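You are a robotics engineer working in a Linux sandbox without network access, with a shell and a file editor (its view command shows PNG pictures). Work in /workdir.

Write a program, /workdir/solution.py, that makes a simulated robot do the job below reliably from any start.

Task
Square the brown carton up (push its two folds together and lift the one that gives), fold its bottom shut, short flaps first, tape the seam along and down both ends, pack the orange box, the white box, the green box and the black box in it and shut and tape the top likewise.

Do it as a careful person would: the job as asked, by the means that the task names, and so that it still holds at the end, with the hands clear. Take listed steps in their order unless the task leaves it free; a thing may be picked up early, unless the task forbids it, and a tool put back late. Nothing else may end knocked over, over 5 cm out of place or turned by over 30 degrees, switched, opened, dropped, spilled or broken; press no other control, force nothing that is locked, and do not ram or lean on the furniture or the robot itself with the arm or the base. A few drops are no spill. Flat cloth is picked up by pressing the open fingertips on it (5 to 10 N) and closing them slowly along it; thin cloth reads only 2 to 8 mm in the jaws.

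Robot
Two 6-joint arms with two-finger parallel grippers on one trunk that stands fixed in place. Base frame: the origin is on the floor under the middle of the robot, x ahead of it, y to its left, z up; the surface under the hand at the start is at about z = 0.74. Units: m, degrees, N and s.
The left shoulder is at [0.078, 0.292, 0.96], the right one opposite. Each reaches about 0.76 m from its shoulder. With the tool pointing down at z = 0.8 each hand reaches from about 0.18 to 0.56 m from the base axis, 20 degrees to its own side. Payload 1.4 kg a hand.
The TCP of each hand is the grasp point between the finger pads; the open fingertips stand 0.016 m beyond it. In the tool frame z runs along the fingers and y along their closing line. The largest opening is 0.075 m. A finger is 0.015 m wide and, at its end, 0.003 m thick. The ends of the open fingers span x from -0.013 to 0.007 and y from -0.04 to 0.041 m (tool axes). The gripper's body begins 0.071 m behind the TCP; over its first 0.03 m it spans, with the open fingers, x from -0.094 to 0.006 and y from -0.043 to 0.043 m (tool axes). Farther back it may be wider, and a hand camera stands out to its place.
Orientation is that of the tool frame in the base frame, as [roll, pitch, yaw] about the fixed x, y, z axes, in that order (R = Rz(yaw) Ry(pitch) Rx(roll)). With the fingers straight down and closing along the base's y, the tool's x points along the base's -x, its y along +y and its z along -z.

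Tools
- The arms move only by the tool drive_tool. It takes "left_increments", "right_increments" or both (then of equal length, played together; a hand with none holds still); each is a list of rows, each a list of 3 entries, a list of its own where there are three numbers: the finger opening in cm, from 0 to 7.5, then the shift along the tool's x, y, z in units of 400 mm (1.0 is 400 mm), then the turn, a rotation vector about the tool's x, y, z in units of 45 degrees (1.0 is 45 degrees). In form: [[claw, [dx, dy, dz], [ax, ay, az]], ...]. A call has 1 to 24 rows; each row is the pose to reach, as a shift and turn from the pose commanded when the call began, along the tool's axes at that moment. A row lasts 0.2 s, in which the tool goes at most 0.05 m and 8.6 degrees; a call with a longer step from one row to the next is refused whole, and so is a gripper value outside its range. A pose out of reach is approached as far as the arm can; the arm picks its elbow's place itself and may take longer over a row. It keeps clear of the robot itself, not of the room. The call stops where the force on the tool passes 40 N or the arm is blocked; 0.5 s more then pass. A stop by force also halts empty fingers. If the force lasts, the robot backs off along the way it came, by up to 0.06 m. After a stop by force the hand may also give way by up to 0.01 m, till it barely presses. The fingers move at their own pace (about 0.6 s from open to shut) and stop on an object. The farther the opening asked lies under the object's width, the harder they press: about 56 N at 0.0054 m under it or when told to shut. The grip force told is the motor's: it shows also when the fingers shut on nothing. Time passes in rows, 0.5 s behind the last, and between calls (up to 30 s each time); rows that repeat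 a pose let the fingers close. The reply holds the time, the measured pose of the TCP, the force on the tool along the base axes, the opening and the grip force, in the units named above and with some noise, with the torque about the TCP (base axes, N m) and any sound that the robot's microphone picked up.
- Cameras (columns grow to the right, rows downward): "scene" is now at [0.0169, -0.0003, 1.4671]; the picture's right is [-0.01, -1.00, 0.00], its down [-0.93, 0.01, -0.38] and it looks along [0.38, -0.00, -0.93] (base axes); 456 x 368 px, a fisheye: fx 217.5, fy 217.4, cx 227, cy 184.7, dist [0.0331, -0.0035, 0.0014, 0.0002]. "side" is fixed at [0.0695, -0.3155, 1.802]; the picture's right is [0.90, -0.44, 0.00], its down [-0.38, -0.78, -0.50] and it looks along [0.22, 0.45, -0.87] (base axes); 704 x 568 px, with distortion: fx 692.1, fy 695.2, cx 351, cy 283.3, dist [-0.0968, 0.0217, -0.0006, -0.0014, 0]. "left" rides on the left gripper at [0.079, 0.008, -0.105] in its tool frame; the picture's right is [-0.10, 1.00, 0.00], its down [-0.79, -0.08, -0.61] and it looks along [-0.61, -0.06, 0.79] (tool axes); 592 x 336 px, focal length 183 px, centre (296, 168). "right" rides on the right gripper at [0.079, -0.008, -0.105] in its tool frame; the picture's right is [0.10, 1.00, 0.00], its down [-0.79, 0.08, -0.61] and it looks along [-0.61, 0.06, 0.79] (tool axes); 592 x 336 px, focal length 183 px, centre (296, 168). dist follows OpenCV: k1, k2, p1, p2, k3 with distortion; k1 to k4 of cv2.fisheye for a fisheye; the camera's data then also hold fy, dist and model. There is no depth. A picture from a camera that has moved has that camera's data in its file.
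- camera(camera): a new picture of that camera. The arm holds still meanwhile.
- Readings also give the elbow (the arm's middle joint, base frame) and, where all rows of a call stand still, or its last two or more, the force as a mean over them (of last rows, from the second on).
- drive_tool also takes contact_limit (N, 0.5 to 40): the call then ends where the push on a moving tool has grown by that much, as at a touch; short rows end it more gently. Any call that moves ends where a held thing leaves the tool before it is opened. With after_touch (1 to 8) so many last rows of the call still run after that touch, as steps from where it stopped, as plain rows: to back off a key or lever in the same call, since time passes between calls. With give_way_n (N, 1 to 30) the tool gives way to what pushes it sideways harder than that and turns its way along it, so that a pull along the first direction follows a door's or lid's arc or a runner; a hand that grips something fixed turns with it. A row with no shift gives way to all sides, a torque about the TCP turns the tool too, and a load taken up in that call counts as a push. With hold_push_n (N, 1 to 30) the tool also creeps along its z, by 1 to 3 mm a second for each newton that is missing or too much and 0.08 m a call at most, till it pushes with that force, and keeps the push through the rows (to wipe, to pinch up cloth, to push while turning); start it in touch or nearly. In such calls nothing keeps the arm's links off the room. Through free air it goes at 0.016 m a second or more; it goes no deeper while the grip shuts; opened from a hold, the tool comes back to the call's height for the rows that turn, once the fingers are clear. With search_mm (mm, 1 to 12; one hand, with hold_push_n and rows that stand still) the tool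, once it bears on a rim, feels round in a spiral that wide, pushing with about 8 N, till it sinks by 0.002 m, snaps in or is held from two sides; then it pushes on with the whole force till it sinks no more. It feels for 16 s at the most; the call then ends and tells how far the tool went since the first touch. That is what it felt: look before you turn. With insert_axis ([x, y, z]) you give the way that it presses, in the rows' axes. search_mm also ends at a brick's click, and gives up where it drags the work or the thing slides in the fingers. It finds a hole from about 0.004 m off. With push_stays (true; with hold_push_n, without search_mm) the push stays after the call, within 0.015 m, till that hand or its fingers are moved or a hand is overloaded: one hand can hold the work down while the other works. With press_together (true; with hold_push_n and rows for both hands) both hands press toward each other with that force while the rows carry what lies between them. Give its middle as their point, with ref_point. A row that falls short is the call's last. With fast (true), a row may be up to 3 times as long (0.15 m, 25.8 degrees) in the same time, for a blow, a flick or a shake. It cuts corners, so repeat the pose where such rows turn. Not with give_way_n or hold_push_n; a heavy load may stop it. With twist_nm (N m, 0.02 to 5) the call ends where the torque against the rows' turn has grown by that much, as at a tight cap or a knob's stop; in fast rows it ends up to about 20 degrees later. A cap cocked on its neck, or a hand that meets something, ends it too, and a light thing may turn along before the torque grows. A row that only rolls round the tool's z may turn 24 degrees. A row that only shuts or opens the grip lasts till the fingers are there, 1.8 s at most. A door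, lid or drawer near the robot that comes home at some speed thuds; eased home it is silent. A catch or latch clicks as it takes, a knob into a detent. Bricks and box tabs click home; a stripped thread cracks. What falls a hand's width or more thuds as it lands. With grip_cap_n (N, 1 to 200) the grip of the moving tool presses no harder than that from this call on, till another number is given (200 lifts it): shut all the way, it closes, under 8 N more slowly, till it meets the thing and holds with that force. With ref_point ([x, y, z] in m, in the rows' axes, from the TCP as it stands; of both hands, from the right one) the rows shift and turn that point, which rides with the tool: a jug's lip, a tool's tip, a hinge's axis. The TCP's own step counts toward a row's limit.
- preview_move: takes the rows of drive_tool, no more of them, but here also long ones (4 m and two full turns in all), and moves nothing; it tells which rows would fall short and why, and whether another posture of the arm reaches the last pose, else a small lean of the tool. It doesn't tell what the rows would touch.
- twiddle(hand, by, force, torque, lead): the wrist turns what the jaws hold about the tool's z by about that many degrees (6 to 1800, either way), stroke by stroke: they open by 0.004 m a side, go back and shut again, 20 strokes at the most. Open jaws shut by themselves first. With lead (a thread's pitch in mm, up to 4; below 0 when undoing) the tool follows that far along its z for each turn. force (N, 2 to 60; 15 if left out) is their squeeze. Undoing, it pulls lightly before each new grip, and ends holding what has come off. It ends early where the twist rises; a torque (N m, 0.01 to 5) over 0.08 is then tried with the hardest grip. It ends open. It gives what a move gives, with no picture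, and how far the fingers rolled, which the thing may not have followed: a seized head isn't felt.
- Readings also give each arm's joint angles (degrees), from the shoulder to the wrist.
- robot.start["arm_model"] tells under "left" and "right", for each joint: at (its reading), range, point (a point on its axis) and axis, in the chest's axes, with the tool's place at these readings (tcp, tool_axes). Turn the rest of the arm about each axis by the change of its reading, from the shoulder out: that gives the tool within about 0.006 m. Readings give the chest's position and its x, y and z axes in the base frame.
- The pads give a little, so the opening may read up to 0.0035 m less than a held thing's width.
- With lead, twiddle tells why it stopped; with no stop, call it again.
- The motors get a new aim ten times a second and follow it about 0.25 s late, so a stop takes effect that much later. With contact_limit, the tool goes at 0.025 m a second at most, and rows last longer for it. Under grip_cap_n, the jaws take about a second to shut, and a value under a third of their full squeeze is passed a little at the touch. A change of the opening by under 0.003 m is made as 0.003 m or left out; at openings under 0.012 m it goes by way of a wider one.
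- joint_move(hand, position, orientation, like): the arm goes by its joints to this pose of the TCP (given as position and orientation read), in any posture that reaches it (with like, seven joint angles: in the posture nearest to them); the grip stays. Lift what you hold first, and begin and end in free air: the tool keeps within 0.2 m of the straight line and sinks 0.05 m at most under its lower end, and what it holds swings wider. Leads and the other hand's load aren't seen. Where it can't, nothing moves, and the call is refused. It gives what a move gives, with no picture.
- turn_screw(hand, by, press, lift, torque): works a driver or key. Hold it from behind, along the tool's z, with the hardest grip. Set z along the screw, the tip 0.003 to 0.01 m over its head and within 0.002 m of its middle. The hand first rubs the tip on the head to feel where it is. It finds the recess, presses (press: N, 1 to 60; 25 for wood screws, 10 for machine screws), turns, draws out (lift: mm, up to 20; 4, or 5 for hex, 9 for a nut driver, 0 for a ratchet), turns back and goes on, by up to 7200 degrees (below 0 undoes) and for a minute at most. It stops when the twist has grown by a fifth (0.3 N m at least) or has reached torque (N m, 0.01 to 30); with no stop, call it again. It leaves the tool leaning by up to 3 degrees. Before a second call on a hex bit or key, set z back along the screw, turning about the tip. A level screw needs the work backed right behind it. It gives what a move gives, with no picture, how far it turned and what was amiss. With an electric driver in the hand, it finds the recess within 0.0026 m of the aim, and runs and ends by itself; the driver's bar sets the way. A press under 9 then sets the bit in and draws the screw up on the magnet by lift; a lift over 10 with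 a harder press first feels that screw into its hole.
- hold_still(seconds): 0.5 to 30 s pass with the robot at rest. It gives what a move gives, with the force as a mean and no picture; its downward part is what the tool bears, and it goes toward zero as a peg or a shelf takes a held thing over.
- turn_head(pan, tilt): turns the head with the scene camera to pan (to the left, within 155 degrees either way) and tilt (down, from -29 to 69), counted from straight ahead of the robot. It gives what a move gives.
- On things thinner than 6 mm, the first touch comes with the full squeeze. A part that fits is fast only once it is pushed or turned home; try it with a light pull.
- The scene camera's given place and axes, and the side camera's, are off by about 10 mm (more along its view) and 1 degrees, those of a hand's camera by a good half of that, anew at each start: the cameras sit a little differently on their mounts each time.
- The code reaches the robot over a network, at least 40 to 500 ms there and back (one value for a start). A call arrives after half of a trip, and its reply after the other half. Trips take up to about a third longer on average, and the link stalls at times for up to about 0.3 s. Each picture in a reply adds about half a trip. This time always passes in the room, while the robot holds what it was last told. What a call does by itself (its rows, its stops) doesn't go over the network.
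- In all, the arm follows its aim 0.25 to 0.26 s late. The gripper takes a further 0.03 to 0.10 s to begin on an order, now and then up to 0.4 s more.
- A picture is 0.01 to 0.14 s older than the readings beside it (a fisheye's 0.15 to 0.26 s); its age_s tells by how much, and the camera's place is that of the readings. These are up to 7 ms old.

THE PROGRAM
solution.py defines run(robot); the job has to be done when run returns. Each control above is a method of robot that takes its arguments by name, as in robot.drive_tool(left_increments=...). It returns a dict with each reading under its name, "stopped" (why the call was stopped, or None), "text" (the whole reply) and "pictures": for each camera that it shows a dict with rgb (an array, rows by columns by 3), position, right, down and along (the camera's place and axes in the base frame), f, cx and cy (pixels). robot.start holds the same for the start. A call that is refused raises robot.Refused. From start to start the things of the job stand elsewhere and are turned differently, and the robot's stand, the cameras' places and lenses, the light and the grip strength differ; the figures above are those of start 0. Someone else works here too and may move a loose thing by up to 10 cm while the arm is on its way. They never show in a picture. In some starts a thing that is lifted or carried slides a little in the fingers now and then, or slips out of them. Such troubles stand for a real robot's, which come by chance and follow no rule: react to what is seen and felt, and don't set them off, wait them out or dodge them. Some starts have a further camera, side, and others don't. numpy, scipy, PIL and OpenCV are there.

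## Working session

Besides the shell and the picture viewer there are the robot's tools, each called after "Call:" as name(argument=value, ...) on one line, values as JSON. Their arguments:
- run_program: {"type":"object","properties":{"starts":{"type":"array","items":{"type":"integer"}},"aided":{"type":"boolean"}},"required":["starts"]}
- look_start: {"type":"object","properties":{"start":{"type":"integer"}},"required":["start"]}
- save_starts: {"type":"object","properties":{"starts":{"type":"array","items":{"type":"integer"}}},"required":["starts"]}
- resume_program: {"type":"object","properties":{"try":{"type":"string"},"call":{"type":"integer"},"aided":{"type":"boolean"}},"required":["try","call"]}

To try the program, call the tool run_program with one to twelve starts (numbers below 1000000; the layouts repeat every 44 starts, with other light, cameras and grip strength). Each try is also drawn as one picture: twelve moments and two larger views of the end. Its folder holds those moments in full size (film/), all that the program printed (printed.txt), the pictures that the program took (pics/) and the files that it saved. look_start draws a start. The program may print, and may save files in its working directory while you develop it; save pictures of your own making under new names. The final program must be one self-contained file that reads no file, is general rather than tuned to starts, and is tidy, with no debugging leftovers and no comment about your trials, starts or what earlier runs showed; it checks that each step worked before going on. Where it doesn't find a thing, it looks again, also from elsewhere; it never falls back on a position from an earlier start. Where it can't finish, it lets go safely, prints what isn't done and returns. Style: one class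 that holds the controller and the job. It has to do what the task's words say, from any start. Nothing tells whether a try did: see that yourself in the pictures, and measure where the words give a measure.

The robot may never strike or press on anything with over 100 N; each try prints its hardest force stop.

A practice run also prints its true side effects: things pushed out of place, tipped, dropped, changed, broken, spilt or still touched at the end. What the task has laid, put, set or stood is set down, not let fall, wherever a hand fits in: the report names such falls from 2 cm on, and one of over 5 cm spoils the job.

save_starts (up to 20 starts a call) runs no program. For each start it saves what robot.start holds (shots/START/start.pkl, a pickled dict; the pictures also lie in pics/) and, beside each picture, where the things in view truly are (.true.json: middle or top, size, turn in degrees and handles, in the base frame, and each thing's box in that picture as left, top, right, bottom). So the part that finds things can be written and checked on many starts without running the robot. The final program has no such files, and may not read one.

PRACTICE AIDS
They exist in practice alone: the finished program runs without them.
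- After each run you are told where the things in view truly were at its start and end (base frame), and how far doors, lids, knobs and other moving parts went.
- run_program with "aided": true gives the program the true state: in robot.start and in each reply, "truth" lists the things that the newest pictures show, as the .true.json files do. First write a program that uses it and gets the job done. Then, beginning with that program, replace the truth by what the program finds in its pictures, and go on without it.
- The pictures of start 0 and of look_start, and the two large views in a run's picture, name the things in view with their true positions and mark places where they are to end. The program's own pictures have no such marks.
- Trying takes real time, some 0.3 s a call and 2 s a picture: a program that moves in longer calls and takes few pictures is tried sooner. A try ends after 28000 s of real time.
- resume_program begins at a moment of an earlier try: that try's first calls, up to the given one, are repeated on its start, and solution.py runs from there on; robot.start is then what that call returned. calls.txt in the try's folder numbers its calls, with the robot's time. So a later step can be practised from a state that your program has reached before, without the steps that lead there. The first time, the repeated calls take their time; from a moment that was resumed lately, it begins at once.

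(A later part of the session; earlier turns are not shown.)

```bash
cd /workdir; sed -n 340,445p src/a_geo.py; sed -n 1,20p src/b_core.py; cat src/c_calib.py
```

```text
    return np.where(score[rows, best] > 0, offsets, np.nan)


def fit_outline(build, start, spread, colour, reaches, extra=lambda x: ()):
    """Fits the parameters of build(x) -> (solids, views) so that the silhouettes lie on the pictures' edges.

    Spread is how far each parameter may be off its start; extra(x) gives further, weighted residuals.
    Returns the parameters and, for each view, its number of silhouette points and of those on an edge.
    """
    start, spread = np.asarray(start, float), np.asarray(spread, float)
    change = np.zeros(len(start))
    for reach in reaches:
        solids, views = build(start + change * spread)
        marks, counts = [], []
        for view in views:
            weights, normals = outline(view, solids)
            pixels = project(view, weights @ np.concatenate(solids))
            offsets = find_edges(view, pixels, normals, colour, reach) if len(pixels) else np.zeros(0)
            found = ~np.isnan(offsets)
            marks.append((weights[found], normals[found], (pixels + normals * offsets[:, None])[found]))
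            counts.append((len(offsets), np.sum(np.abs(offsets[found]) < 1.2)))

        def misses(change):
            x = start + change * spread
            solids, views = build(x)
            corners = np.concatenate(solids)
            return np.concatenate([np.sum((project(view, weights @ corners) - edges) * normals, axis=1)
                                   for view, (weights, normals, edges) in zip(views, marks)] + [extra(x)])

        miss = misses(change)
        slopes = np.array([(misses(change + 0.01 * e) - miss) / 0.01 for e in np.eye(len(start))]).T
        step, edge_count = np.zeros(len(start)), sum(len(mark[0]) for mark in marks)
        for tolerance in np.geomspace(reach, max(0.5, reach / 8), 5):
            trust = 0.5 / (1 + ((miss + slopes @ step) / tolerance) ** 2)
            trust[edge_count:] = 1
            step = -np.linalg.solve(slopes.T * trust @ slopes + np.eye(len(start)), slopes.T * trust @ miss + change)
        change += step
    return start + change * spread, np.array(counts)


def level_grid(x, y, height, half, cell):
    steps = np.arange(-half, half + 1) * cell
    return np.dstack([*np.meshgrid(x + steps, y + steps, indexing='ij'), np.full((len(steps),) * 2, height)])


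def search(view, shape, colour, guess, reach, yaws, cell=0.003, core=slice(None)):
    """The (x, y, yaw) near a guess at which the solids shape(x, y, yaw) best match a colour, and a score up to 1.

    The core solids should have the colour, and nothing should have it just outside all the solids.
    """
    corners = np.concatenate(shape(*guess[:2], 0))
    half, play = int(np.linalg.norm(np.ptp(corners, axis=0)) / 1.5 / cell) + 8, int(reach / cell)
    places = level_grid(*guess[:2], np.concatenate(shape(*guess[:2], 0)[core])[:, 2].mean(), half + play, cell)
    pixels = project(view, places)
    votes = np.where(is_colour(sample(view['rgb'], pixels), colour), 1, -1) * (sample(view['clear'], pixels) > 0)
    found = []
    for yaw in yaws:
        solids = shape(*guess[:2], yaw)
        inside, whole = (sample(shadow(view, part), pixels[play:-play, play:-play]) // 128
                         for part in (solids[core], solids))
        rim = cv2.dilate(whole, np.ones((7, 7))) - whole
        pattern = inside / max(inside.sum(), 1) - rim / max(rim.sum(), 1)
        scores = cv2.matchTemplate(votes.astype(np.float32), pattern.astype(np.float32) / 2, cv2.TM_CCORR)
        row, column = np.unravel_index(scores.argmax(), scores.shape)
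        found.append((scores.max(), *places[row + half, column + half, :2], yaw))
    score, *pose = max(found)
    return vec(*pose), score


def locate(view, shape, colour, guess, reach, turn, core=slice(None)):
    """A coarse search within some reach and turn of a guess, and then a fine one."""
    guess = search(view, shape, colour, guess, reach, guess[2] + np.arange(-turn, turn + 1, 10), 0.004, core)[0]
    return search(view, shape, colour, guess, 0.015, guess[2] + np.arange(-14, 15, 2), 0.0015, core)


def fit_box(view, colour, guess, reach, turn):
    """The (x, y, yaw) of a box within some reach and turn of a guess, and a score.

    The print is filtered out first. The white box stands out by its top only, and the black one is
    also tried in a brightened picture, which parts it from its shadow.
    """
    shape, core = functools.partial(box_solids, base=guess[3]), slice(1 if colour == 'white' else 2)
    plain = cv2.morphologyEx(view['rgb'], cv2.MORPH_CLOSE if colour == 'white' else cv2.MORPH_OPEN,
                             np.ones((7, 7) if view['camera'] in HANDS else (3, 3)))
    views = [dict(view, rgb=plain * gain) for gain in ((1, 1.25, 1.5) if colour == 'black' else (1,))]
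    rough, score, view = max(((*locate(view, shape, colour, guess, reach, turn, core), view) for view in views),
                             key=lambda found: found[1])
    return fit_outline(lambda x: (shape(*x)[core], [view]), rough, (0.01, 0.01, 20), colour, (3, 2, 2, 1.5))[0], score


def fit_carton(view, shape, guess, reach, turn):
    """The (x, y, yaw, skew) near a guess of the carton whose solids are shape(x, y, yaw, skew), and a score up to 1."""
    rough, cover = search(view, shape, 'brown', guess, reach, guess[2] + np.arange(-turn, turn + 1, 3))
    place, [(points, matched)] = fit_outline(lambda x: (shape(*x), [view]), (*rough, 0), (0.02, 0.02, 5, 4), 'brown',
                                             (7, 5, 3, 2))
    return place, matched / max(points, 20) * (cover > 0.5)


def tape_cover(view, carton, spots):
    """The share of some (x, z) in the seam's plane at which the carton is more orange than to either side."""
    points = np.array([[(x, y, z) for y in (-0.044, -0.01, 0.01, 0.044)] for x, z in spots])
    rgb = sample(cv2.blur(view['rgb'], (3, 3)), project(view, placed(points, *carton)))
    tint = np.log((rgb[..., 0] + 3) / (rgb[..., 2] + 3))
    return np.mean(tint[:, 1:3].min(1) > np.maximum(tint[:, ::3].max(1), 0.3) + 0.13)


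class CartonPacker:
    """The controller and the job."""

    HEAD_TILT = 65
    PARKED = vec(-65, -10, 105, 70, 90, 0)
    REST_POSTURE = vec(0, 20, 100, 60, 90, 0)
    FINGER_ENDS = vec((0.004, -0.04, 0.015), (0.004, 0.04, 0.015))

    def __init__(self, robot):
        self.robot = robot
        self.reading = robot.start
        self.arm_errors = {hand: np.zeros(11) for hand in HANDS}
        self.mount_errors = {camera: np.zeros(6) for camera in (*HANDS, 'scene')}
        self.command = {hand: self.read_pose(hand) for hand in HANDS}
        self.aim = dict(self.command)
        self.claw = {hand: OPEN for hand in HANDS}
        self.burden = {hand: None for hand in HANDS}
        self.heard = ''
        self.boxes, self.row, self.fixtures = {}, [], []
        self.flat = self.spot = self.solids = self.skew = self.floor = None
    # ---- Calibration on the flat carton ----

    def find_flat(self):
        self.flat = self.seek_carton('flat carton', [lying], (0.38, 0.03, 0), 0.26, 60)
        return self.flat

    def survey(self, hand, centre):
        """Pictures of a spot from one hand, in postures that differ in every joint."""
        views = []
        heading = bearing(centre - arm_base(hand))
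        for lean, tilt, roll in ((30, 25, 40), (30, 25, -45), (10, 36, -60), (0, 14, 0), (-12, 25, -20),
                                 (0, 30, 70), (15, 38, 20)):
            axes = facing(hand, lean, tilt, heading, roll)
            position = centre + 0.02 * axes[:, 0]
            position += axes[:, 2] * (0.94 - position[2]) / axes[2, 2]
            position += max(0.165 - placed(hand_points(0.075), position, axes)[:, 0].min(), 0) * X
            if self.margin(hand, (position, axes)) > 2:
                with contextlib.suppress(Stopped):
                    self.swing(hold=3, **{hand: (position, axes)})
                views.append(self.look(hand))
        self.park(hand)
        return views

    def fingertips(self, view, mount_errors):
        """Where the ends of the open fingers should be in a picture from their hand."""
        ends = placed(self.FINGER_ENDS, *forward(view['camera'], view['joints']))
        return project(self.corrected(view, np.zeros(11), mount_errors), ends)

    def find_fingertips(self, views):
        """Where one hand's pictures show the ends of its open fingers, which are dark in all of them."""
        brightest = np.max([view['rgb'].max(-1) for view in views], axis=0)
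        found = []
        for column, row in self.fingertips(views[0], np.zeros(6)):
            columns, rows = np.meshgrid(np.arange(-22, 22, 0.25) + column, np.arange(-20, 30, 0.25) + row)
            patch = sample(brightest, np.dstack([columns, rows]))
            dark = patch < (np.percentile(patch, 3) + np.percentile(patch, 65)) / 2
            labels = cv2.connectedComponents(dark.astype(np.uint8))[1]
            finger = labels == np.bincount(labels[dark]).argmax()
            end = np.argsort(rows[finger], kind='stable')[:200]
            found.append((columns[finger][end].mean(), rows[finger][end].mean()))
        return np.array(found)

    def fit_errors(self, views, flat):
        """Finds the errors of both arms and all cameras from pictures of the flat carton."""
        own = {hand: [view for view in views if view['camera'] == hand] for hand in HANDS}
        tips = {hand: self.find_fingertips(own[hand]) for hand in HANDS}

        def unpack(x):
            arms, mounts = {}, {'scene': x[3:9]}
            for hand, part in zip(HANDS, np.split(x[9:], 2)):
                # An arm's errors are known to cancel, more or less, at the tool in its resting posture.
                arms[hand], mounts[hand] = part[:11].copy(), part[11:]
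                arms[hand][6:9] += (forward(hand, self.REST_POSTURE)[0] + part[6:9]
                                    - arm_with_errors(hand, self.REST_POSTURE, part)[0])
            return arms, mounts

        def build(x):
            arms, mounts = unpack(x)
            return lying(*x[:3]), [self.corrected(v, arms.get(v['camera']), mounts[v['camera']]) for v in views]

        def tip_misses(x):
            return np.ravel([self.fingertips(own[hand][0], unpack(x)[1][hand]) - tips[hand] for hand in HANDS]) / 0.6

        camera_spread = (0.004, 0.004, 0.008, 0.6, 0.6, 0.6)
        arm_spread = (0.6, 0.6, 0.6, 5, 1.5, 1.5, 0.005, 0.005, 0.005, 1, 1, *camera_spread)
        spread = (0.02, 0.02, 2, *np.multiply(camera_spread, 2), *arm_spread, *arm_spread)
        x, counts = fit_outline(build, np.r_[flat, np.zeros(40)], spread, 'brown', (30, 16, 8, 4, 2.5, 2), tip_misses)
        if counts[:, 1].sum() < 0.6 * counts[:, 0].sum():
            raise Failure('the pictures of the flat carton do not agree')
        self.arm_errors, self.mount_errors = unpack(x)

    def calibrate(self):
        """Works out the errors of the arms and cameras from pictures of the flat carton."""
        self.robot.turn_head(pan=0, tilt=self.HEAD_TILT)
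        self.park(*HANDS)
        flat = self.find_flat()
        views = [view for hand in HANDS for view in self.survey(hand, vec(*flat[:2], TABLE))]
        if np.any(np.abs(self.find_flat() - flat) > (0.002, 0.002, 1)):
            raise Failure('the flat carton was moved')
        self.fit_errors([self.look('scene')] + views, flat)
```

```bash
cd /workdir; cat src/d_makeup.py
```

```text
    # ---- Squaring the carton up and standing it on end ----

    def at_fold(self, hand, flat, inset, height, force=(0, 0), lean=25, along=0, roll=0):
        """The aim for shut fingers at their side of the flat carton; the force is given inward and upward."""
        frame, side = rot(Z, flat[2]), SIDE[hand]
        point = vec(*flat[:2], self.floor[hand] + height) + frame @ (along, side * (HALF_FLAT - inset), 0)
        return self.poke(hand, point, facing(hand, lean, 0, flat[2], roll),
                         frame @ (0, -side * force[0], force[1]), tip_on)

    def sole(self, hand):
        """The height of the lowest corner of the shut fingers."""
        position, axes = self.pose(hand)
        return position[2] - tip_on(0 * Z, axes)[0][2]

    def flank(self, flat, heights, **style):
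        """Sets the shut fingers down beside the folds, feels for the table and takes them to some heights over it."""
        def beside(gap, height=None):
            return {hand: self.at_fold(hand, flat, -gap, height or heights[hand], **style) for hand in HANDS}
        self.floor = dict.fromkeys(HANDS, TABLE)
        self.swing(**beside(0.018, 0.1))
        self.move(**beside(0.018, 0.04), hold=1)
        self.confirm_carton()
        self.settle(**beside(0.018, 0.016), tries=1)
        self.move(**beside(0.018, -0.008), step=0.004, hold=2)
        touched = {hand: self.sole(hand) + 0.001 for hand in HANDS}
        self.floor = dict(touched)
        for gap in (0.018, 0.013, 0.009, 0.006):
            self.move(**beside(gap), hold=1)
            errors = {hand: touched[hand] + heights[hand] - self.sole(hand) for hand in HANDS}
            self.floor = {hand: self.floor[hand] + 0.7 * errors[hand] for hand in HANDS}

    def shift_flat(self, flat, goal):
        """Slides the flat carton to another (x, y, yaw) between the fingertips."""
        nearest = flat[0] - HALF_FLAT * abs(np.sin(np.radians(flat[2])))
        style = dict(lean=15, along=0.085 if nearest < 0.29 else 0)

        def stage(place, inset, force, height=0.002):
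            return {hand: self.at_fold(hand, place, inset, height, (force, 0), **style) for hand in HANDS}
        self.flank(flat, dict.fromkeys(HANDS, 0.002), **style)
        self.follow([stage(flat, 0, 2), stage(flat, 0, 7)], step=0.004, hold=1)
        self.follow([stage(place, 0, 7) for place in np.linspace(flat, goal, 7)[1:]], step=0.012, hold=1)
        self.follow([stage(goal, 0, 0), stage(goal, -0.012, 0, 0.004)], step=0.006)
        self.follow([stage(goal, -0.02, 0, 0.1)])

    def open_flat(self, flat):
        """Pushes the folds together and leads the right one up, over and back to square."""
        def left(force, lean=25):
            return self.at_fold(LEFT, flat, -0.003, 0.002, (force, -0.15 * force), lean)

        def right(angle, force):
            cos, sin = np.cos(np.radians(angle)), np.sin(np.radians(angle))
            out = np.interp(angle, (30, 90, 145), (WIDTH, 0.118, 0.108))
            if angle < 90:
                return self.at_fold(RIGHT, flat, WIDTH * (1 - cos), 0.002 + WIDTH * (sin - 1) + out,
                                    (force, force * WIDTH * sin / (LENGTH + WIDTH * cos)))
            return self.at_fold(RIGHT, flat, WIDTH - 0.002 - out * cos, 0.002 + out * sin, (force * sin, force * cos))

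        def lifted(force, height=0.035):
            return self.at_fold(RIGHT, flat, -0.002, height, (force, force * (height - 0.005) / 0.32))

        self.flank(flat, {LEFT: 0.002, RIGHT: 0.005})
        self.move([left(1), left(8)], [lifted(1, 0.005), lifted(8, 0.005)], step=0.006, hold=1)
        with contextlib.suppress(Stopped):
            for forces in ((8, 12), (16, 20), (23, 27)):
                self.move([left(force) for force in forces], [lifted(force) for force in forces], step=0.008, hold=2)
        arc = ((17, 12, 25), (22, 8, 25), (35, 6, 28), (45, 4, 31), (60, 3, 35))
        self.follow([{LEFT: left(force, lean), RIGHT: right(angle, force)} for angle, force, lean in arc], step=0.01, hold=1)
        if np.linalg.norm(self.tip(LEFT) - self.tip(RIGHT)) > 0.305:
            self.move(left(4), [right(angle, 4) for angle in (40, 20, 3)], step=0.01)
            raise Failure('the carton did not open')
        self.move([left(3, 40)], [right(angle, 3) for angle in (75, 90, 100, 110)], step=0.01, hold=1)
        self.move([self.at_fold(LEFT, flat, -0.05, 0.05, lean=40), self.at_fold(LEFT, flat, -0.09, 0.2)], step=0.03)
        for angle in (120, 128, 133, 137, 141):
            self.move(right=right(angle, 3), step=0.008, hold=2)
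            if angle > 130 and np.linalg.norm(self.force(RIGHT)) > 12:
                break
        self.wait(20)
        self.move(right=[self.at_fold(RIGHT, flat, WIDTH - 0.002 - 0.097 * np.cos(angle), 0.002 + 0.097 * np.sin(angle))
                         for angle in np.radians(range(135, 69, -13))], step=0.01)
        self.move(right=self.at_fold(RIGHT, flat, 0.06, 0.2))

    def square_up(self):
        """Brings the flat carton to the middle, clear of the gun, and opens it into a tube."""
        for _ in range(3):
            flat = self.find_flat()
            goal = vec(np.clip(flat[0], 0.35, 0.43), self.gun_place[1] - 0.375, 0)
            if np.all(np.abs(flat - goal) < (0.02, 0.025, 8)):
                self.open_flat(flat)
                self.park(*HANDS)
                self.find_tube()
                self.flat = None
                return
            self.shift_flat(flat, goal)
            self.park(*HANDS)
        raise Failure('the flat carton could not be brought to the middle')

    def find_tube(self):
        return self.seek_carton('opened carton', [functools.partial(lying, fold=90)], (*self.spot[:2], 0), 0.14, 36)

    def find_carton(self, stance, *states):
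        """The (centre, axes) of the carton standing on_flaps or upright, with its upper flaps in one of some states."""
        shapes = [functools.partial(stance, upper=flaps) for flaps in states]
        x, y, yaw = self.seek_carton('standing carton', shapes, self.spot, 0.14, 36)
        return frame_of(self.solids, yaw)

    def place_carton(self, stance, *states):
        """The same, after bringing the carton to its spot if it stands too far off that."""
        for _ in range(3):
            carton = self.find_carton(stance, *states)
            if np.all(np.abs(vec(*carton[0][:2], bearing(carton[1][:, 0])) - self.spot) < (0.03, 0.025, 8)):
                return carton
            height = carton[0][2] - TABLE + 0.025
            start = self.pinch(carton, 0, height)
            self.follow([self.at_walls(place, 0, height + rise, force=5) for place, rise in
                         ((start, 0.012), *((place, 0.012) for place in np.linspace(start, self.spot, 5)[1:]), (self.spot, -0.002))],
                        step=0.008, hold=1)
            self.unpinch()
        raise Failure('the carton could not be brought to its spot')

    def flap_hold(self, yaw, tilt):
        """The left hand's axes on the far-left long flap of a carton whose seam has some yaw."""
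        return facing(LEFT, 20, tilt, yaw + 90, -90)

    def stand_up(self):
        """Lifts the lying tube by its upper bottom flap, so that it hangs bottom up, and stands it on its spot."""
        (x, y, yaw), spot = self.find_tube(), self.spot
        frame = rot(Z, yaw)
        grasp = vec(x, y, TABLE + 0.006 + WIDTH) + frame @ (0.025 - HINGES[0] - FLAP, 0.01, 0)
        axes = self.flap_hold(yaw - 90, 50)
        before = grasp - 0.03 * axes[:, 2]
        self.swing(left=(before + 0.07 * Z, axes, OPEN))
        self.move((before, axes), step=0.02, hold=1)
        self.confirm_carton()
        self.move((grasp, axes), step=0.02, hold=1)
        rise = frame @ (0.01, 0, 0.034)
        self.move([(grasp + rise * share, axes, OPEN * (1 - share)) for share in np.arange(1, 7) / 6], hold=3)
        if self.opening(LEFT) < 0.002:
            raise Failure('the flap was missed')
        end = vec(*spot[:2], 0) + rot(Z, spot[2]) @ (0.012, WIDTH / 2 + 0.003, 0)
        start = (grasp + rise) * (1, 1, 0)
        self.move([(start + (end - start) * share + height * Z, self.flap_hold(yaw - 90 + (spot[2] + 90 - yaw) * turn, tilt))
                   for share, turn, height, tilt in ((0, 0, 0.965, 45), (0.15, 0, 1.0, 30), (0.45, 0.2, 1.005, 12),
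                                                     (0.85, 0.7, 0.99, -3), (1, 1, 0.975, -9))], step=0.02, hold=1)
        self.move((end + 0.954 * Z, self.flap_hold(spot[2], -9)), step=0.004, hold=2)
        self.grip(LEFT, 4)
        self.move(self.shifted(LEFT, -0.07 * self.aim[LEFT][1][:, 2]))
        self.park(LEFT)
        self.find_carton(on_flaps, ALL_UP)

    def at_walls(self, place, x, z, gap=0, force=0, twists=(0, 0)):
        """The aims for both hands' shut fingers on the long walls of a carton at some (x, y, yaw)."""
        frame = rot(Z, place[2])
        return {hand: self.poke(hand, vec(*place[:2], TABLE) + frame @ (x, side * (WIDTH / 2 + 0.008 + gap), z),
                                rot(frame[:, 1], twist) @ facing(hand, 42, 15, place[2] + 20 * side),
                                frame @ (0, -side * force, 0.06 * force))
                for (hand, side), twist in zip(SIDE.items(), twists)}

    def pinch(self, carton, x, z):
        """Takes the standing carton between the fingertips, some way along it and over the table; tells its place."""
        place = vec(*carton[0][:2], bearing(carton[1][:, 0]))
        self.swing(**self.at_walls(place, x, 0.2, 0.04))
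        self.move(**self.at_walls(place, x, z, 0.025), hold=1)
        self.confirm_carton()
        self.settle(**self.at_walls(place, x, z, 0.008))
        self.follow([self.at_walls(place, x, z, force=force) for force in (1, 5)], step=0.004, hold=1)
        return place

    def unpinch(self):
        x, _, z = ((self.tip(LEFT) + self.tip(RIGHT)) / 2 - (*self.spot[:2], TABLE)) @ rot(Z, self.spot[2])
        self.follow([self.at_walls(self.spot, x, z + rise, gap, force) for rise, gap, force in
                     ((-0.001, 0, 1), (0, 0.012, 0), (0.02, 0.04, 0))], step=0.008)
        self.follow([self.at_walls(self.spot, x, 0.22, 0.05)])
        self.park(*HANDS)

    def find_stance(self):
        """Tells how the carton with its taped bottom stands: on_flaps, on_end or upright."""
        def find(view):
            (place, score), (_, on_end_score) = (fit_carton(view, stance, self.spot, 0.18, 36) for stance in (upright, on_end))
            if max(score, on_end_score) < 0.7:
                return None
            if on_end_score > score - 0.15:
                return on_end
            return on_flaps if tape_cover(view, frame_of(on_flaps(*place), place[2]), SEAM) > 0.6 else upright
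        return self.seek('standing carton', find)

    def roll_over(self, stance):
        """Pinches the long walls off centre, lifts till the carton swings round, and rolls it onto its bottom."""
        back, inward, half = 0.024, 0.034, LENGTH / 2 + CARD
        radius = np.hypot(half + back, inward + HINGES[0] + CARD / 2)
        x, z = (-back, HINGES[0] + FLAP - inward) if stance is on_flaps else (-inward, half + back)
        start = self.pinch(self.find_carton(stance, SHUT if stance is on_flaps else ALL_UP), x, z)
        for share in (0.35, 0.65, 1):
            self.follow([self.at_walls(start, x + 0.02 * share, z + (radius + 0.035 - z) * share, force=5)], step=0.01, hold=1)
        # Twisting the fingertips against each other frees the carton from their friction.
        self.follow([self.at_walls(self.spot, -half - 0.005, radius + 0.035, force=5, twists=twists)
                     for twists in ((0, 0), (-12, 24), (24, -12), (24, 24))], step=0.015, hold=8)

        def rolled(angles):
            return [self.at_walls(self.spot, radius * np.sin(np.radians(angle)) - half, radius * np.cos(np.radians(angle)),
                                  force=5, twists=[np.interp(angle, (20, 45), (24, 0))] * 2) for angle in angles]
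        self.follow([self.at_walls(self.spot, -half - 0.005, radius + 0.01, force=5, twists=(24, 24)),
                     *rolled(range(15, 44, 7))], step=0.008)
        with contextlib.suppress(Stopped):
            self.follow(rolled(range(48, 69, 5)), step=0.003, contact_limit=10)
        self.unpinch()

    def turn_over(self):
        if (stance := self.find_stance()) is not upright:
            self.roll_over(stance)
            if self.find_stance() is not upright:
                raise Failure('the carton did not turn over')

    # ---- Flaps ----

    def at_flap(self, hand, carton, wall, angle, axes, force=0, out=0.05, off=0.003, along=0, across=0):
        """The aim for a fingertip that presses on the outside of an upper flap, folded in by an angle."""
        centre, frame = carton
        normal = frame @ rot(Z, 90 * wall) @ -Y
        hinge = centre + normal * ((WIDTH, LENGTH)[wall % 2] + CARD) / 2 + HINGES[wall] * Z
        fold = rot(np.cross(Z, normal), -angle)
        point = hinge + fold @ (out * Z + off * normal) + along * frame[:, wall % 2]
        return self.poke(hand, point, axes, across * frame[:, 1] - force * fold @ normal)

    def at_far_flap(self, carton, angle, force=0, along=-0.02, **where):
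        axes = facing(RIGHT, np.interp(angle, (100, 135, 165), (25, 12, -3)), 12, bearing(carton[1][:, 1]))
        return self.at_flap(RIGHT, carton, 1, angle, axes, force, along=along, **where)

    def at_long_flap(self, hand, carton, angle, force=0, out=0.048, off=0.004, **where):
        wall, skew = (2, 10) if hand == LEFT else (0, 0)
        axes = facing(hand, np.interp(angle, (10, 90), (65, 42)), 15, bearing(carton[1][:, 0]) + skew)
        return self.at_flap(hand, carton, wall, angle, axes, force, out, off, 0.008, **where)

    def push_short_flaps(self, stage, seconds):
        """Folds both short flaps at once through stage(angle, force), and holds them at the end."""
        self.swing(**stage(0, out=0.11, off=0.035))
        self.move(**stage(0, off=0.02), hold=1)
        self.confirm_carton()
        self.settle(**stage(0, off=0.009))
        self.follow([stage(angle, np.interp(angle, (0, 25, 120, 165), (0, 2.5, 2.5, 4))) for angle in range(0, 166, 15)],
                    step=0.007, hold=1, contact_limit=25)
        self.wait(seconds)

    def true_up(self):
        """Pushes the standing tube's sharp corners together till it is square; tells where it then stands."""
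        def stage(gap, z=0.01):
            return {hand: self.poke(hand, centre + frame @ (-side * (LENGTH / 2 + CARD + gap), side * across, z),
                                    facing(hand, 32, 12, bearing(frame[:, 1]), -35 * (hand == LEFT)), 0.5 * side * frame[:, 0],
                                    functools.partial(tip_on, normal=-side * frame[:, 0])) for hand, side in SIDE.items()}
        for depth in (0.003, 0.005, 0.007, 0.009):
            centre, frame = self.place_carton(on_flaps, ALL_UP, SHORT_IN)
            if abs(self.skew) < 4.5:
                return centre, frame
            across = 0.05 * np.sign(self.skew)
            self.swing(**stage(0.035, 0.15))
            self.move(**stage(0.025), hold=1)
            self.confirm_carton()
            self.settle(**stage(0.016))
            self.move(**stage(-depth), step=0.003, hold=1)
            self.follow([stage(0.025), stage(0.035, 0.15)], step=0.02)
            self.park(*HANDS)
        raise Failure('the carton stays out of square')

    def fold_short_flaps(self):
        """Folds both short bottom flaps in, and far enough down that they stay level.

        The two pushes meet head on, but for an offset that shears the tube toward square.
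        """
        carton = self.true_up()
        offset = 0.001 * self.skew

        def stage(angle, force=0, **where):
            axes = facing(LEFT, np.interp(angle, (100, 135, 165), (28, 15, 0)), 15, bearing(carton[1][:, 1]), -35)
            return {LEFT: self.at_flap(LEFT, carton, 3, angle, axes, force, along=offset - 0.021, **where),
                    RIGHT: self.at_far_flap(carton, angle, force, -offset - 0.015, **where)}
        self.push_short_flaps(stage, 3)
        self.follow([stage(angle) for angle in range(150, 59, -15)], step=0.012)
        self.move(**stage(60, out=0.07, off=0.09))
        self.park(*HANDS)

    def reach_long_flaps(self, carton, *hands):
        def stage(**where):
            return {hand: self.at_long_flap(hand, carton, 0, **where) for hand in hands}
        self.swing(**stage(out=0.13, off=0.05))
        self.move(**stage(off=0.035), hold=1)
        if hands == HANDS:
            self.confirm_carton()
        self.settle(**stage(off=0.018), tolerance=0.002)

    def push_long_flap(self, hand, carton, steadying):
        """Folds a long flap flat; steadying(across) aims the other hand, which takes up the sideways push."""
        for group in (((-10, 0), (0, 1), (10, 4), (20, 6)), ((30, 6), (45, 5)), ((60, 5), (75, 5), (90, 5))):
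            self.follow([{hand: self.at_long_flap(hand, carton, angle, force, 0.05),
                          OTHER[hand]: steadying(force * np.cos(np.radians(angle)))} for angle, force in group],
                        step=0.006, hold=1)
            if np.linalg.norm(self.pose(hand)[0] - self.at_long_flap(hand, carton, group[-1][0], 0, 0.05)[0]) > 0.02:
                raise Failure('a long flap did not fold')

    def fold_long_flaps(self, carton, steadying, retreat):
        """Folds the right long flap while the left hand steadies the carton, holds it down, and folds the left one."""
        def holding(rise, across=0):
            return self.at_long_flap(RIGHT, carton, 90, 12, 0.05, 0.004 + rise, across=across)
        self.push_long_flap(RIGHT, carton, steadying)
        rise = self.bear_down(RIGHT, holding, 14)
        self.move(retreat, step=0.012)
        self.reach_long_flaps(carton, LEFT)
        self.push_long_flap(LEFT, carton, functools.partial(holding, rise))
        self.wait(8)
        self.follow([{hand: self.at_long_flap(hand, carton, angle) for hand in HANDS} for angle in (90, 75, 60, 45, 30)],
                    step=0.01)
        self.move(**{hand: self.at_long_flap(hand, carton, 30, out=0.09, off=0.05) for hand in HANDS})
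        self.park(*HANDS)

    def fold_bottom(self):
        self.fold_short_flaps()
        carton = self.place_carton(on_flaps, SHORT_IN)
        self.reach_long_flaps(carton, *HANDS)
        self.fold_long_flaps(carton, lambda across: self.at_long_flap(LEFT, carton, 3.5 * across - 8, across, 0.038),
                             self.at_long_flap(LEFT, carton, 0, off=0.035))

    def fold_top(self):
        """The boxes stop the near short flap from taking a set, so the left hand holds it down for the first long flap."""
        carton = self.place_carton(upright, ALL_UP, (0, 95, 0, 60))

        def near(angle, force=0, **where):
            axes = facing(LEFT, 0, np.interp(angle, (30, 90), (45, 32)), bearing(carton[1][:, 0]) - 12)
            return self.at_flap(LEFT, carton, 3, min(angle, 95), axes, force, along=0.022, **where)

        def holding(rise, across=0):
            return near(95, 10, off=0.003 + rise, across=-across)
        self.push_short_flaps(lambda *push, **where: {LEFT: near(*push, **where),
                                                      RIGHT: self.at_far_flap(carton, *push, **where)}, 4)
        self.move(right=[self.at_far_flap(carton, angle) for angle in range(150, 59, -15)], step=0.012)
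        self.move(right=self.at_far_flap(carton, 60, out=0.07, off=0.09))
        rise = self.bear_down(LEFT, holding, 16)
        self.reach_long_flaps(carton, RIGHT)
        self.fold_long_flaps(carton, functools.partial(holding, rise),
                             [near(95), near(90, off=0.03), near(90, out=0.02, off=0.11)])
```

```bash
cd /workdir; cat src/e_tape.py src/g_job.py src/z_end.py
```

```text
    # ---- The tape gun ----

    GUN_HOLDS = {LEFT: (vec(-0.05, -0.017, -0.002), rot(Y, -27) @ DOWN), RIGHT: (vec(-0.092, -0.017, 0.002), np.eye(3))}
    SLIDING_HOLD = (vec(-0.085, -0.017, 0.004), DOWN)
    GUN_ASIDE = vec(-25, -30, 110, 0, 60, 15)

    def with_gun(self, hand, point, frame, at=ROLLER):
        """The pose of a hand whose gun has some axes, and one of its points at a place."""
        grasp, axes = self.GUN_HOLDS[hand]
        return point + frame @ (grasp - at), frame @ axes

    def in_tool(self, hand, point):
        """A point of the gun in the frame of the hand that holds it."""
        grasp, axes = self.GUN_HOLDS[hand]
        return (point - grasp) @ axes

    def gun_pose(self, hand):
        position, axes = self.pose(hand)
        return placed(self.in_tool(hand, 0 * Z), position, axes), axes @ self.GUN_HOLDS[hand][1].T

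    def bear_gun(self, hand):
        self.burden = {other: (GUN_WEIGHT * Z, self.in_tool(hand, GUN_MIDDLE)) if other == hand else None
                       for other in HANDS}

    def find_gun(self):
        def find(view):
            place, score = locate(view, gun_lying, 'red', (0.44, 0.3, 0), 0.25, 50)
            return place if score > 0.45 else None
        self.gun_place = self.seek('tape gun', find)

    def at_lying_gun(self, place, hold):
        frame = rot(Z, place[2])
        return vec(*place[:2], TABLE + GUN[2] / 2) + frame @ hold[0], frame @ hold[1]

    def holds_gun(self, hand):
        return self.claw[hand] == 0 and abs(self.opening(hand) - 0.022) < 0.005

    def grasp_gun(self, hold):
        """Grips the lying gun with the left hand, after a last look at it from close by."""
        position, axes = self.at_lying_gun(self.gun_place, hold)
        self.swing(left=(position + (0.02, 0, 0.15), axes, 6), hold=2)
        view = self.look(LEFT)
        self.gun_place, [(points, matched)] = fit_outline(lambda x: (gun_lying(*x), [view]), self.gun_place,
                                                          (0.01, 0.01, 4), 'red', (14, 6, 3))
        if matched < 0.6 * points:
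            raise Failure('the tape gun is not where it was')
        position, axes = self.at_lying_gun(self.gun_place, hold)
        self.move((position - 0.05 * axes[:, 2], axes))
        self.settle((position, axes))
        self.grip(LEFT, 0)
        if not self.holds_gun(LEFT):
            raise Failure('the tape gun was missed')
        if self.gun_home is None:
            self.gun_home = self.gun_place

    def release_gun(self, position, axes):
        self.bear_gun(None)
        self.move((position, axes), hold=2)
        self.grip(LEFT, 6)
        self.move([(position - 0.05 * axes[:, 2], axes), (position - 0.05 * axes[:, 2] + 0.1 * Z, axes)])
        self.park(LEFT)

    def slide_gun(self, goal_for):
        """Slides the gun over the mat till it lies near goal_for(its place)."""
        for _ in range(4):
            self.find_gun()
            if np.all(np.abs(self.gun_place - goal_for(self.gun_place)) < (0.015, 0.02, 10)):
                return
            self.grasp_gun(self.SLIDING_HOLD)
            position, axes = self.at_lying_gun(goal_for(self.gun_place), self.SLIDING_HOLD)
            self.move((position + 0.003 * Z, axes), step=0.008, hold=1)
            self.release_gun(position, axes)
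        raise Failure('the tape gun could not be slid to its place')

    def take_gun(self):
        """Picks the gun up with the left hand, which needs some room between it and the robot's body."""
        self.slide_gun(lambda place: np.maximum(place, (0.405, -np.inf, -np.inf)))
        self.grasp_gun(self.GUN_HOLDS[LEFT])
        self.bear_gun(LEFT)
        self.move([self.shifted(LEFT, height * Z) for height in (0.01, 0.05, 0.2)], step=0.025)

    def put_gun_down(self):
        position, axes = self.at_lying_gun(self.gun_place, self.GUN_HOLDS[LEFT])
        self.swing(left=(position + 0.16 * Z, axes))
        self.move((position + 0.04 * Z, axes))
        self.settle((position + 0.018 * Z, axes), tries=2)
        self.move((position - 0.003 * Z, axes), step=0.004, hold=1)
        self.release_gun(position, axes)

    def hand_over(self, giver, taker):
        """Passes the gun from one hand to the other in the air, by its handle."""
        point, frame = vec(0.38, 0.03, 1.15), rot(Z, -12) @ rot(Y, 40) @ np.c_[X, -Z, Y]
        poses = {hand: self.with_gun(hand, point, frame, vec(-0.07, -0.017, 0)) for hand in HANDS}
        back = {hand: (position - 0.075 * axes[:, 2], axes, OPEN) for hand, (position, axes) in poses.items()}
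        self.swing(**{giver: poses[giver], taker: (back[taker][0] - 0.04 * back[taker][1][:, 2], *back[taker][1:])})
        self.settle(**{giver: poses[giver], taker: back[taker]}, tries=2)
        self.settle(**{taker: self.with_gun(taker, *self.gun_pose(giver), 0 * Z)})
        self.grip(taker, 0)
        if not self.holds_gun(taker):
            raise Failure('the tape gun could not be handed over')
        self.bear_gun(taker)
        self.move(**{giver: (*poses[giver], 0), taker: poses[taker]}, hold=1)
        self.grip(giver, OPEN)
        self.move(**{giver: back[giver]})
        self.move(**{giver: self.shifted(giver, 0.08 * SIDE[giver] * Y)})

    def at_seam(self, carton, point, lean, force=0 * Z):
        """The right hand's aim for the roller at a point of the carton's frame, with the gun leaning ahead."""
        centre, frame = carton
        pose = self.with_gun(RIGHT, centre + frame @ point, frame @ rot(Y, lean) @ np.c_[-Z, -X, Y])
        return self.pushing(RIGHT, pose, frame @ force, self.in_tool(RIGHT, ROLLER))

    def roller(self, carton):
        """Where the roller is in the carton's frame."""
        return (placed(ROLLER, *self.gun_pose(RIGHT)) - carton[0]) @ carton[1]

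    def on_lid(self, carton, x, y, height, force=0, lean=41):
        """The aim for the left hand's shut fingers, their sloping backs lying across the seam and pressing down."""
        centre, frame = carton
        point = centre + frame @ (x, y, HINGES[0] + CARD / 2 + height)
        axes = facing(LEFT, lean, 6, bearing(frame[:, 0]), 90)
        return (*self.pushing(LEFT, tip_on(point, axes), -force * Z), 0)

    def hold_flaps(self, carton):
        """Presses both long flaps down on the far half of the seam."""
        self.swing(left=self.on_lid(carton, 0.055, -0.024, 0.1))
        self.settle(self.on_lid(carton, 0.055, -0.024, 0.05), tries=2)
        self.confirm_carton()
        self.move([self.on_lid(carton, 0.055, y, height, force) for y, height, force in
                   ((-0.024, 0.036, 2), (-0.022, 0.02, 7), (-0.019, 0.008, 10), (-0.018, 0, 12))], step=0.008, hold=1)

    def brace(self, carton):
        """Takes the left hand off the seam and presses on the carton beside it."""
        self.move([self.on_lid(carton, 0.055, -0.018, 0), self.on_lid(carton, 0.055, -0.01, 0.03),
                   self.on_lid(carton, 0.03, 0.045, 0.03, lean=43)], step=0.015)
        self.settle(self.on_lid(carton, 0.01, 0.045, 0.012, lean=43), tries=2)
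        self.move([self.on_lid(carton, 0.01, 0.045, 0, force, 43) for force in (0, 12)], step=0.006, hold=1)

    def draw(self, carton, x, z, ahead=0, down=0):
        """Aims the roller at a point of the seam's plane with some force; tells the (x, z) that it has got to."""
        self.steer -= 0.6 * self.roller(carton)[1]
        lean = np.interp(x, (-0.04, 0.08), (15, 42))
        self.move(right=self.at_seam(carton, vec(x, self.steer, z), lean, vec(ahead, 0, -down)), step=0.008, hold=1)
        x, y, z = self.roller(carton)
        if abs(y) > 0.025:
            raise Failure('the roller left the seam')
        return x, z

    def start_tape(self, carton):
        """Sticks the tape on the near end and draws it up, round the edge and a third of the way along."""
        end, top = ROLLER_WAY
        self.move(right=[self.at_seam(carton, point, 15) for point in (vec(-0.15, -0.05, 0.06), vec(-0.135, 0, -0.015))])
        self.settle(right=self.at_seam(carton, vec(-end - 0.012, 0, 0), 15))
        self.steer = 0
        self.draw(carton, -end, 0, 2)
        wall = np.median([self.draw(carton, -end, height, 5)[0] for height in np.arange(0, 0.04, 0.009)])
        for height in np.arange(0.04, top + 0.028, 0.004):
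            if self.draw(carton, -end, height, 3.3 + 100 * max(height - top, 0))[0] > wall + 0.013:
                break
        else:
            raise Failure('the roller is caught at the near end')
        self.steer = 0
        for x in np.arange(wall + 0.018, -0.025, 0.014):
            if self.draw(carton, x, top, down=7)[1] < top - 0.02:
                raise Failure('the roller fell back off the lid')

    def finish_tape(self, carton):
        """Draws the tape on to the far edge and down that end."""
        end, top = ROLLER_WAY
        lid = np.median([self.draw(carton, x, top, down=7)[1] for x in np.linspace(self.roller(carton)[0], 0.08, 7)[1:]])
        for x in np.arange(0.085, end + 0.036, 0.005):
            x, z = self.draw(carton, x, top, down=6)
            if z < lid - 0.005 and x > end - 0.01:
                break
        else:
            raise Failure('the roller is caught at the far end')
        self.draw(carton, end + 0.002, lid - 0.022)
        self.draw(carton, end, lid - 0.022, -2.5, 0.5)
        for height in np.linspace(lid - 0.022, 0.008, 4):
            self.heard = ''
            self.draw(carton, end, height, -5, 0.5)

    def cut_tape(self, carton):
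        """Rocks the gun back till its blade parts the tape, and takes both hands away."""
        lean = 42
        while 'snap' not in self.heard and lean > 26:
            lean -= 4
            self.move(right=self.at_seam(carton, vec(ROLLER_WAY[0], self.steer, 0.008), lean, -4 * X), hold=1)
        self.move(right=[self.at_seam(carton, vec(x, 0, z), lean) for x, z, lean in (
            (0.135, 0.008, lean), (0.15, 0.03, 24), (0.16, 0.06, 15), (0.16, 0.09, 10), (0.14, 0.13, 10))], step=0.015)
        self.move(self.shifted(LEFT, 0.08 * Z))

    def stand_aside(self):
        """Takes the left hand, and the right one with the gun, out of the head's view of the carton."""
        self.swing(self.true_pose(LEFT, self.PARKED), self.true_pose(RIGHT, self.GUN_ASIDE), hold=2)

    def return_gun(self):
        if self.holds_gun(RIGHT):
            self.stand_aside()
            self.hand_over(RIGHT, LEFT)
            self.park(RIGHT)
        self.put_gun_down()

    def inspect_tape(self, stance):
        """Looks at the lid and at both ends for the tape."""
        centre, frame = carton = self.find_carton(stance, SHUT)
        yaw, end = bearing(frame[:, 0]), LENGTH / 2 + CARD
        covers = [tape_cover(self.look('scene'), carton, SEAM)]
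        poses = {LEFT: (centre + frame @ (-0.088, 0.086, 0.076), facing(LEFT, 30, 33, yaw, 34), OPEN),
                 RIGHT: (centre + frame @ (0.18, -0.09, 0.062), facing(RIGHT, 33, -10, yaw, -140), OPEN)}
        raised = {hand: (position + 0.05 * Z, *rest) for hand, (position, *rest) in poses.items()}
        self.swing(**raised)
        self.move(**poses, hold=2)
        for hand in HANDS:
            covers.append(tape_cover(self.look(hand), carton, [(-SIDE[hand] * end, z) for z in np.linspace(0.036, 0.014, 8)]))
        self.move(**raised)
        self.park(*HANDS)
        if min(covers) < 0.85:
            raise Failure('the tape does not cover the seam and both ends')

    def tape_seam(self, stance):
        """Tapes the seam on top of the carton, along and down both ends."""
        self.place_carton(stance, CREASED, SHUT)
        self.take_gun()
        self.hand_over(LEFT, RIGHT)
        self.stand_aside()
        self.hold_flaps(self.find_carton(stance, CREASED, SHUT))
        carton = self.find_carton(stance, SHUT)
        self.swing(right=self.at_seam(carton, vec(-0.13, -0.1, 0.13), 15), hold=2)
        self.start_tape(carton)
        self.brace(carton)
        self.finish_tape(carton)
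        self.cut_tape(carton)
        self.return_gun()
        self.inspect_tape(stance)

    # ---- The job ----

    def let_go(self):
        """Sets down what the hands hold and takes them clear."""
        carrier = next((hand for hand in HANDS if self.burden[hand] and self.holds_gun(hand)), None)
        self.bear_gun(carrier)
        for hand in HANDS:
            if hand != carrier and self.claw[hand] == 0 and self.opening(hand) > 0.002:
                with contextlib.suppress(Stopped):
                    if carrier is None:
                        self.lower(hand, 0.25, 5, 0.005)
                self.grip(hand, self.opening(hand) * 100 + 1.2)
        self.back_off(*HANDS)
        if carrier:
            self.return_gun()
        self.park(*HANDS)

    def attempt(self, step):
        """Carries out a step, again from its beginning if it fails; tells the last failure, or None."""
        for _ in range(4):
            try:
                return step()
            except (Failure, self.robot.Refused) as error:
                failure = error
                with contextlib.suppress(Failure, self.robot.Refused):
                    self.let_go()
        return failure

    def steps(self):
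        return [('calibrating the arms', self.calibrate),
                ('finding the things', self.take_stock),
                ('clearing the boxes off the mat', self.line_boxes_up),
                ('squaring the carton up', self.square_up),
                ('standing it on end', self.stand_up),
                ('folding the bottom shut', self.fold_bottom),
                ('taping the bottom', functools.partial(self.tape_seam, on_flaps)),
                ('turning the carton over', self.turn_over),
                *((f'packing the {colour} box', functools.partial(self.pack_box, colour, berth))
                  for colour, berth in zip(BOXES, self.BERTHS)),
                ('folding the top shut', self.fold_top),
                ('taping the top', functools.partial(self.tape_seam, upright)),
                ('putting the tape gun back', functools.partial(self.slide_gun, lambda _: self.gun_home))]

    def run(self):
        steps = self.steps()
        for i, (_, step) in enumerate(steps):
            if failure := self.attempt(step):
                print(f'Stopped, as {failure}. Not done: ' + ', '.join(name for name, _ in steps[i:]) + '.')
                return
        print('The carton is packed, and shut and taped at both ends.')


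def run(robot):
    CartonPacker(robot).run()
```

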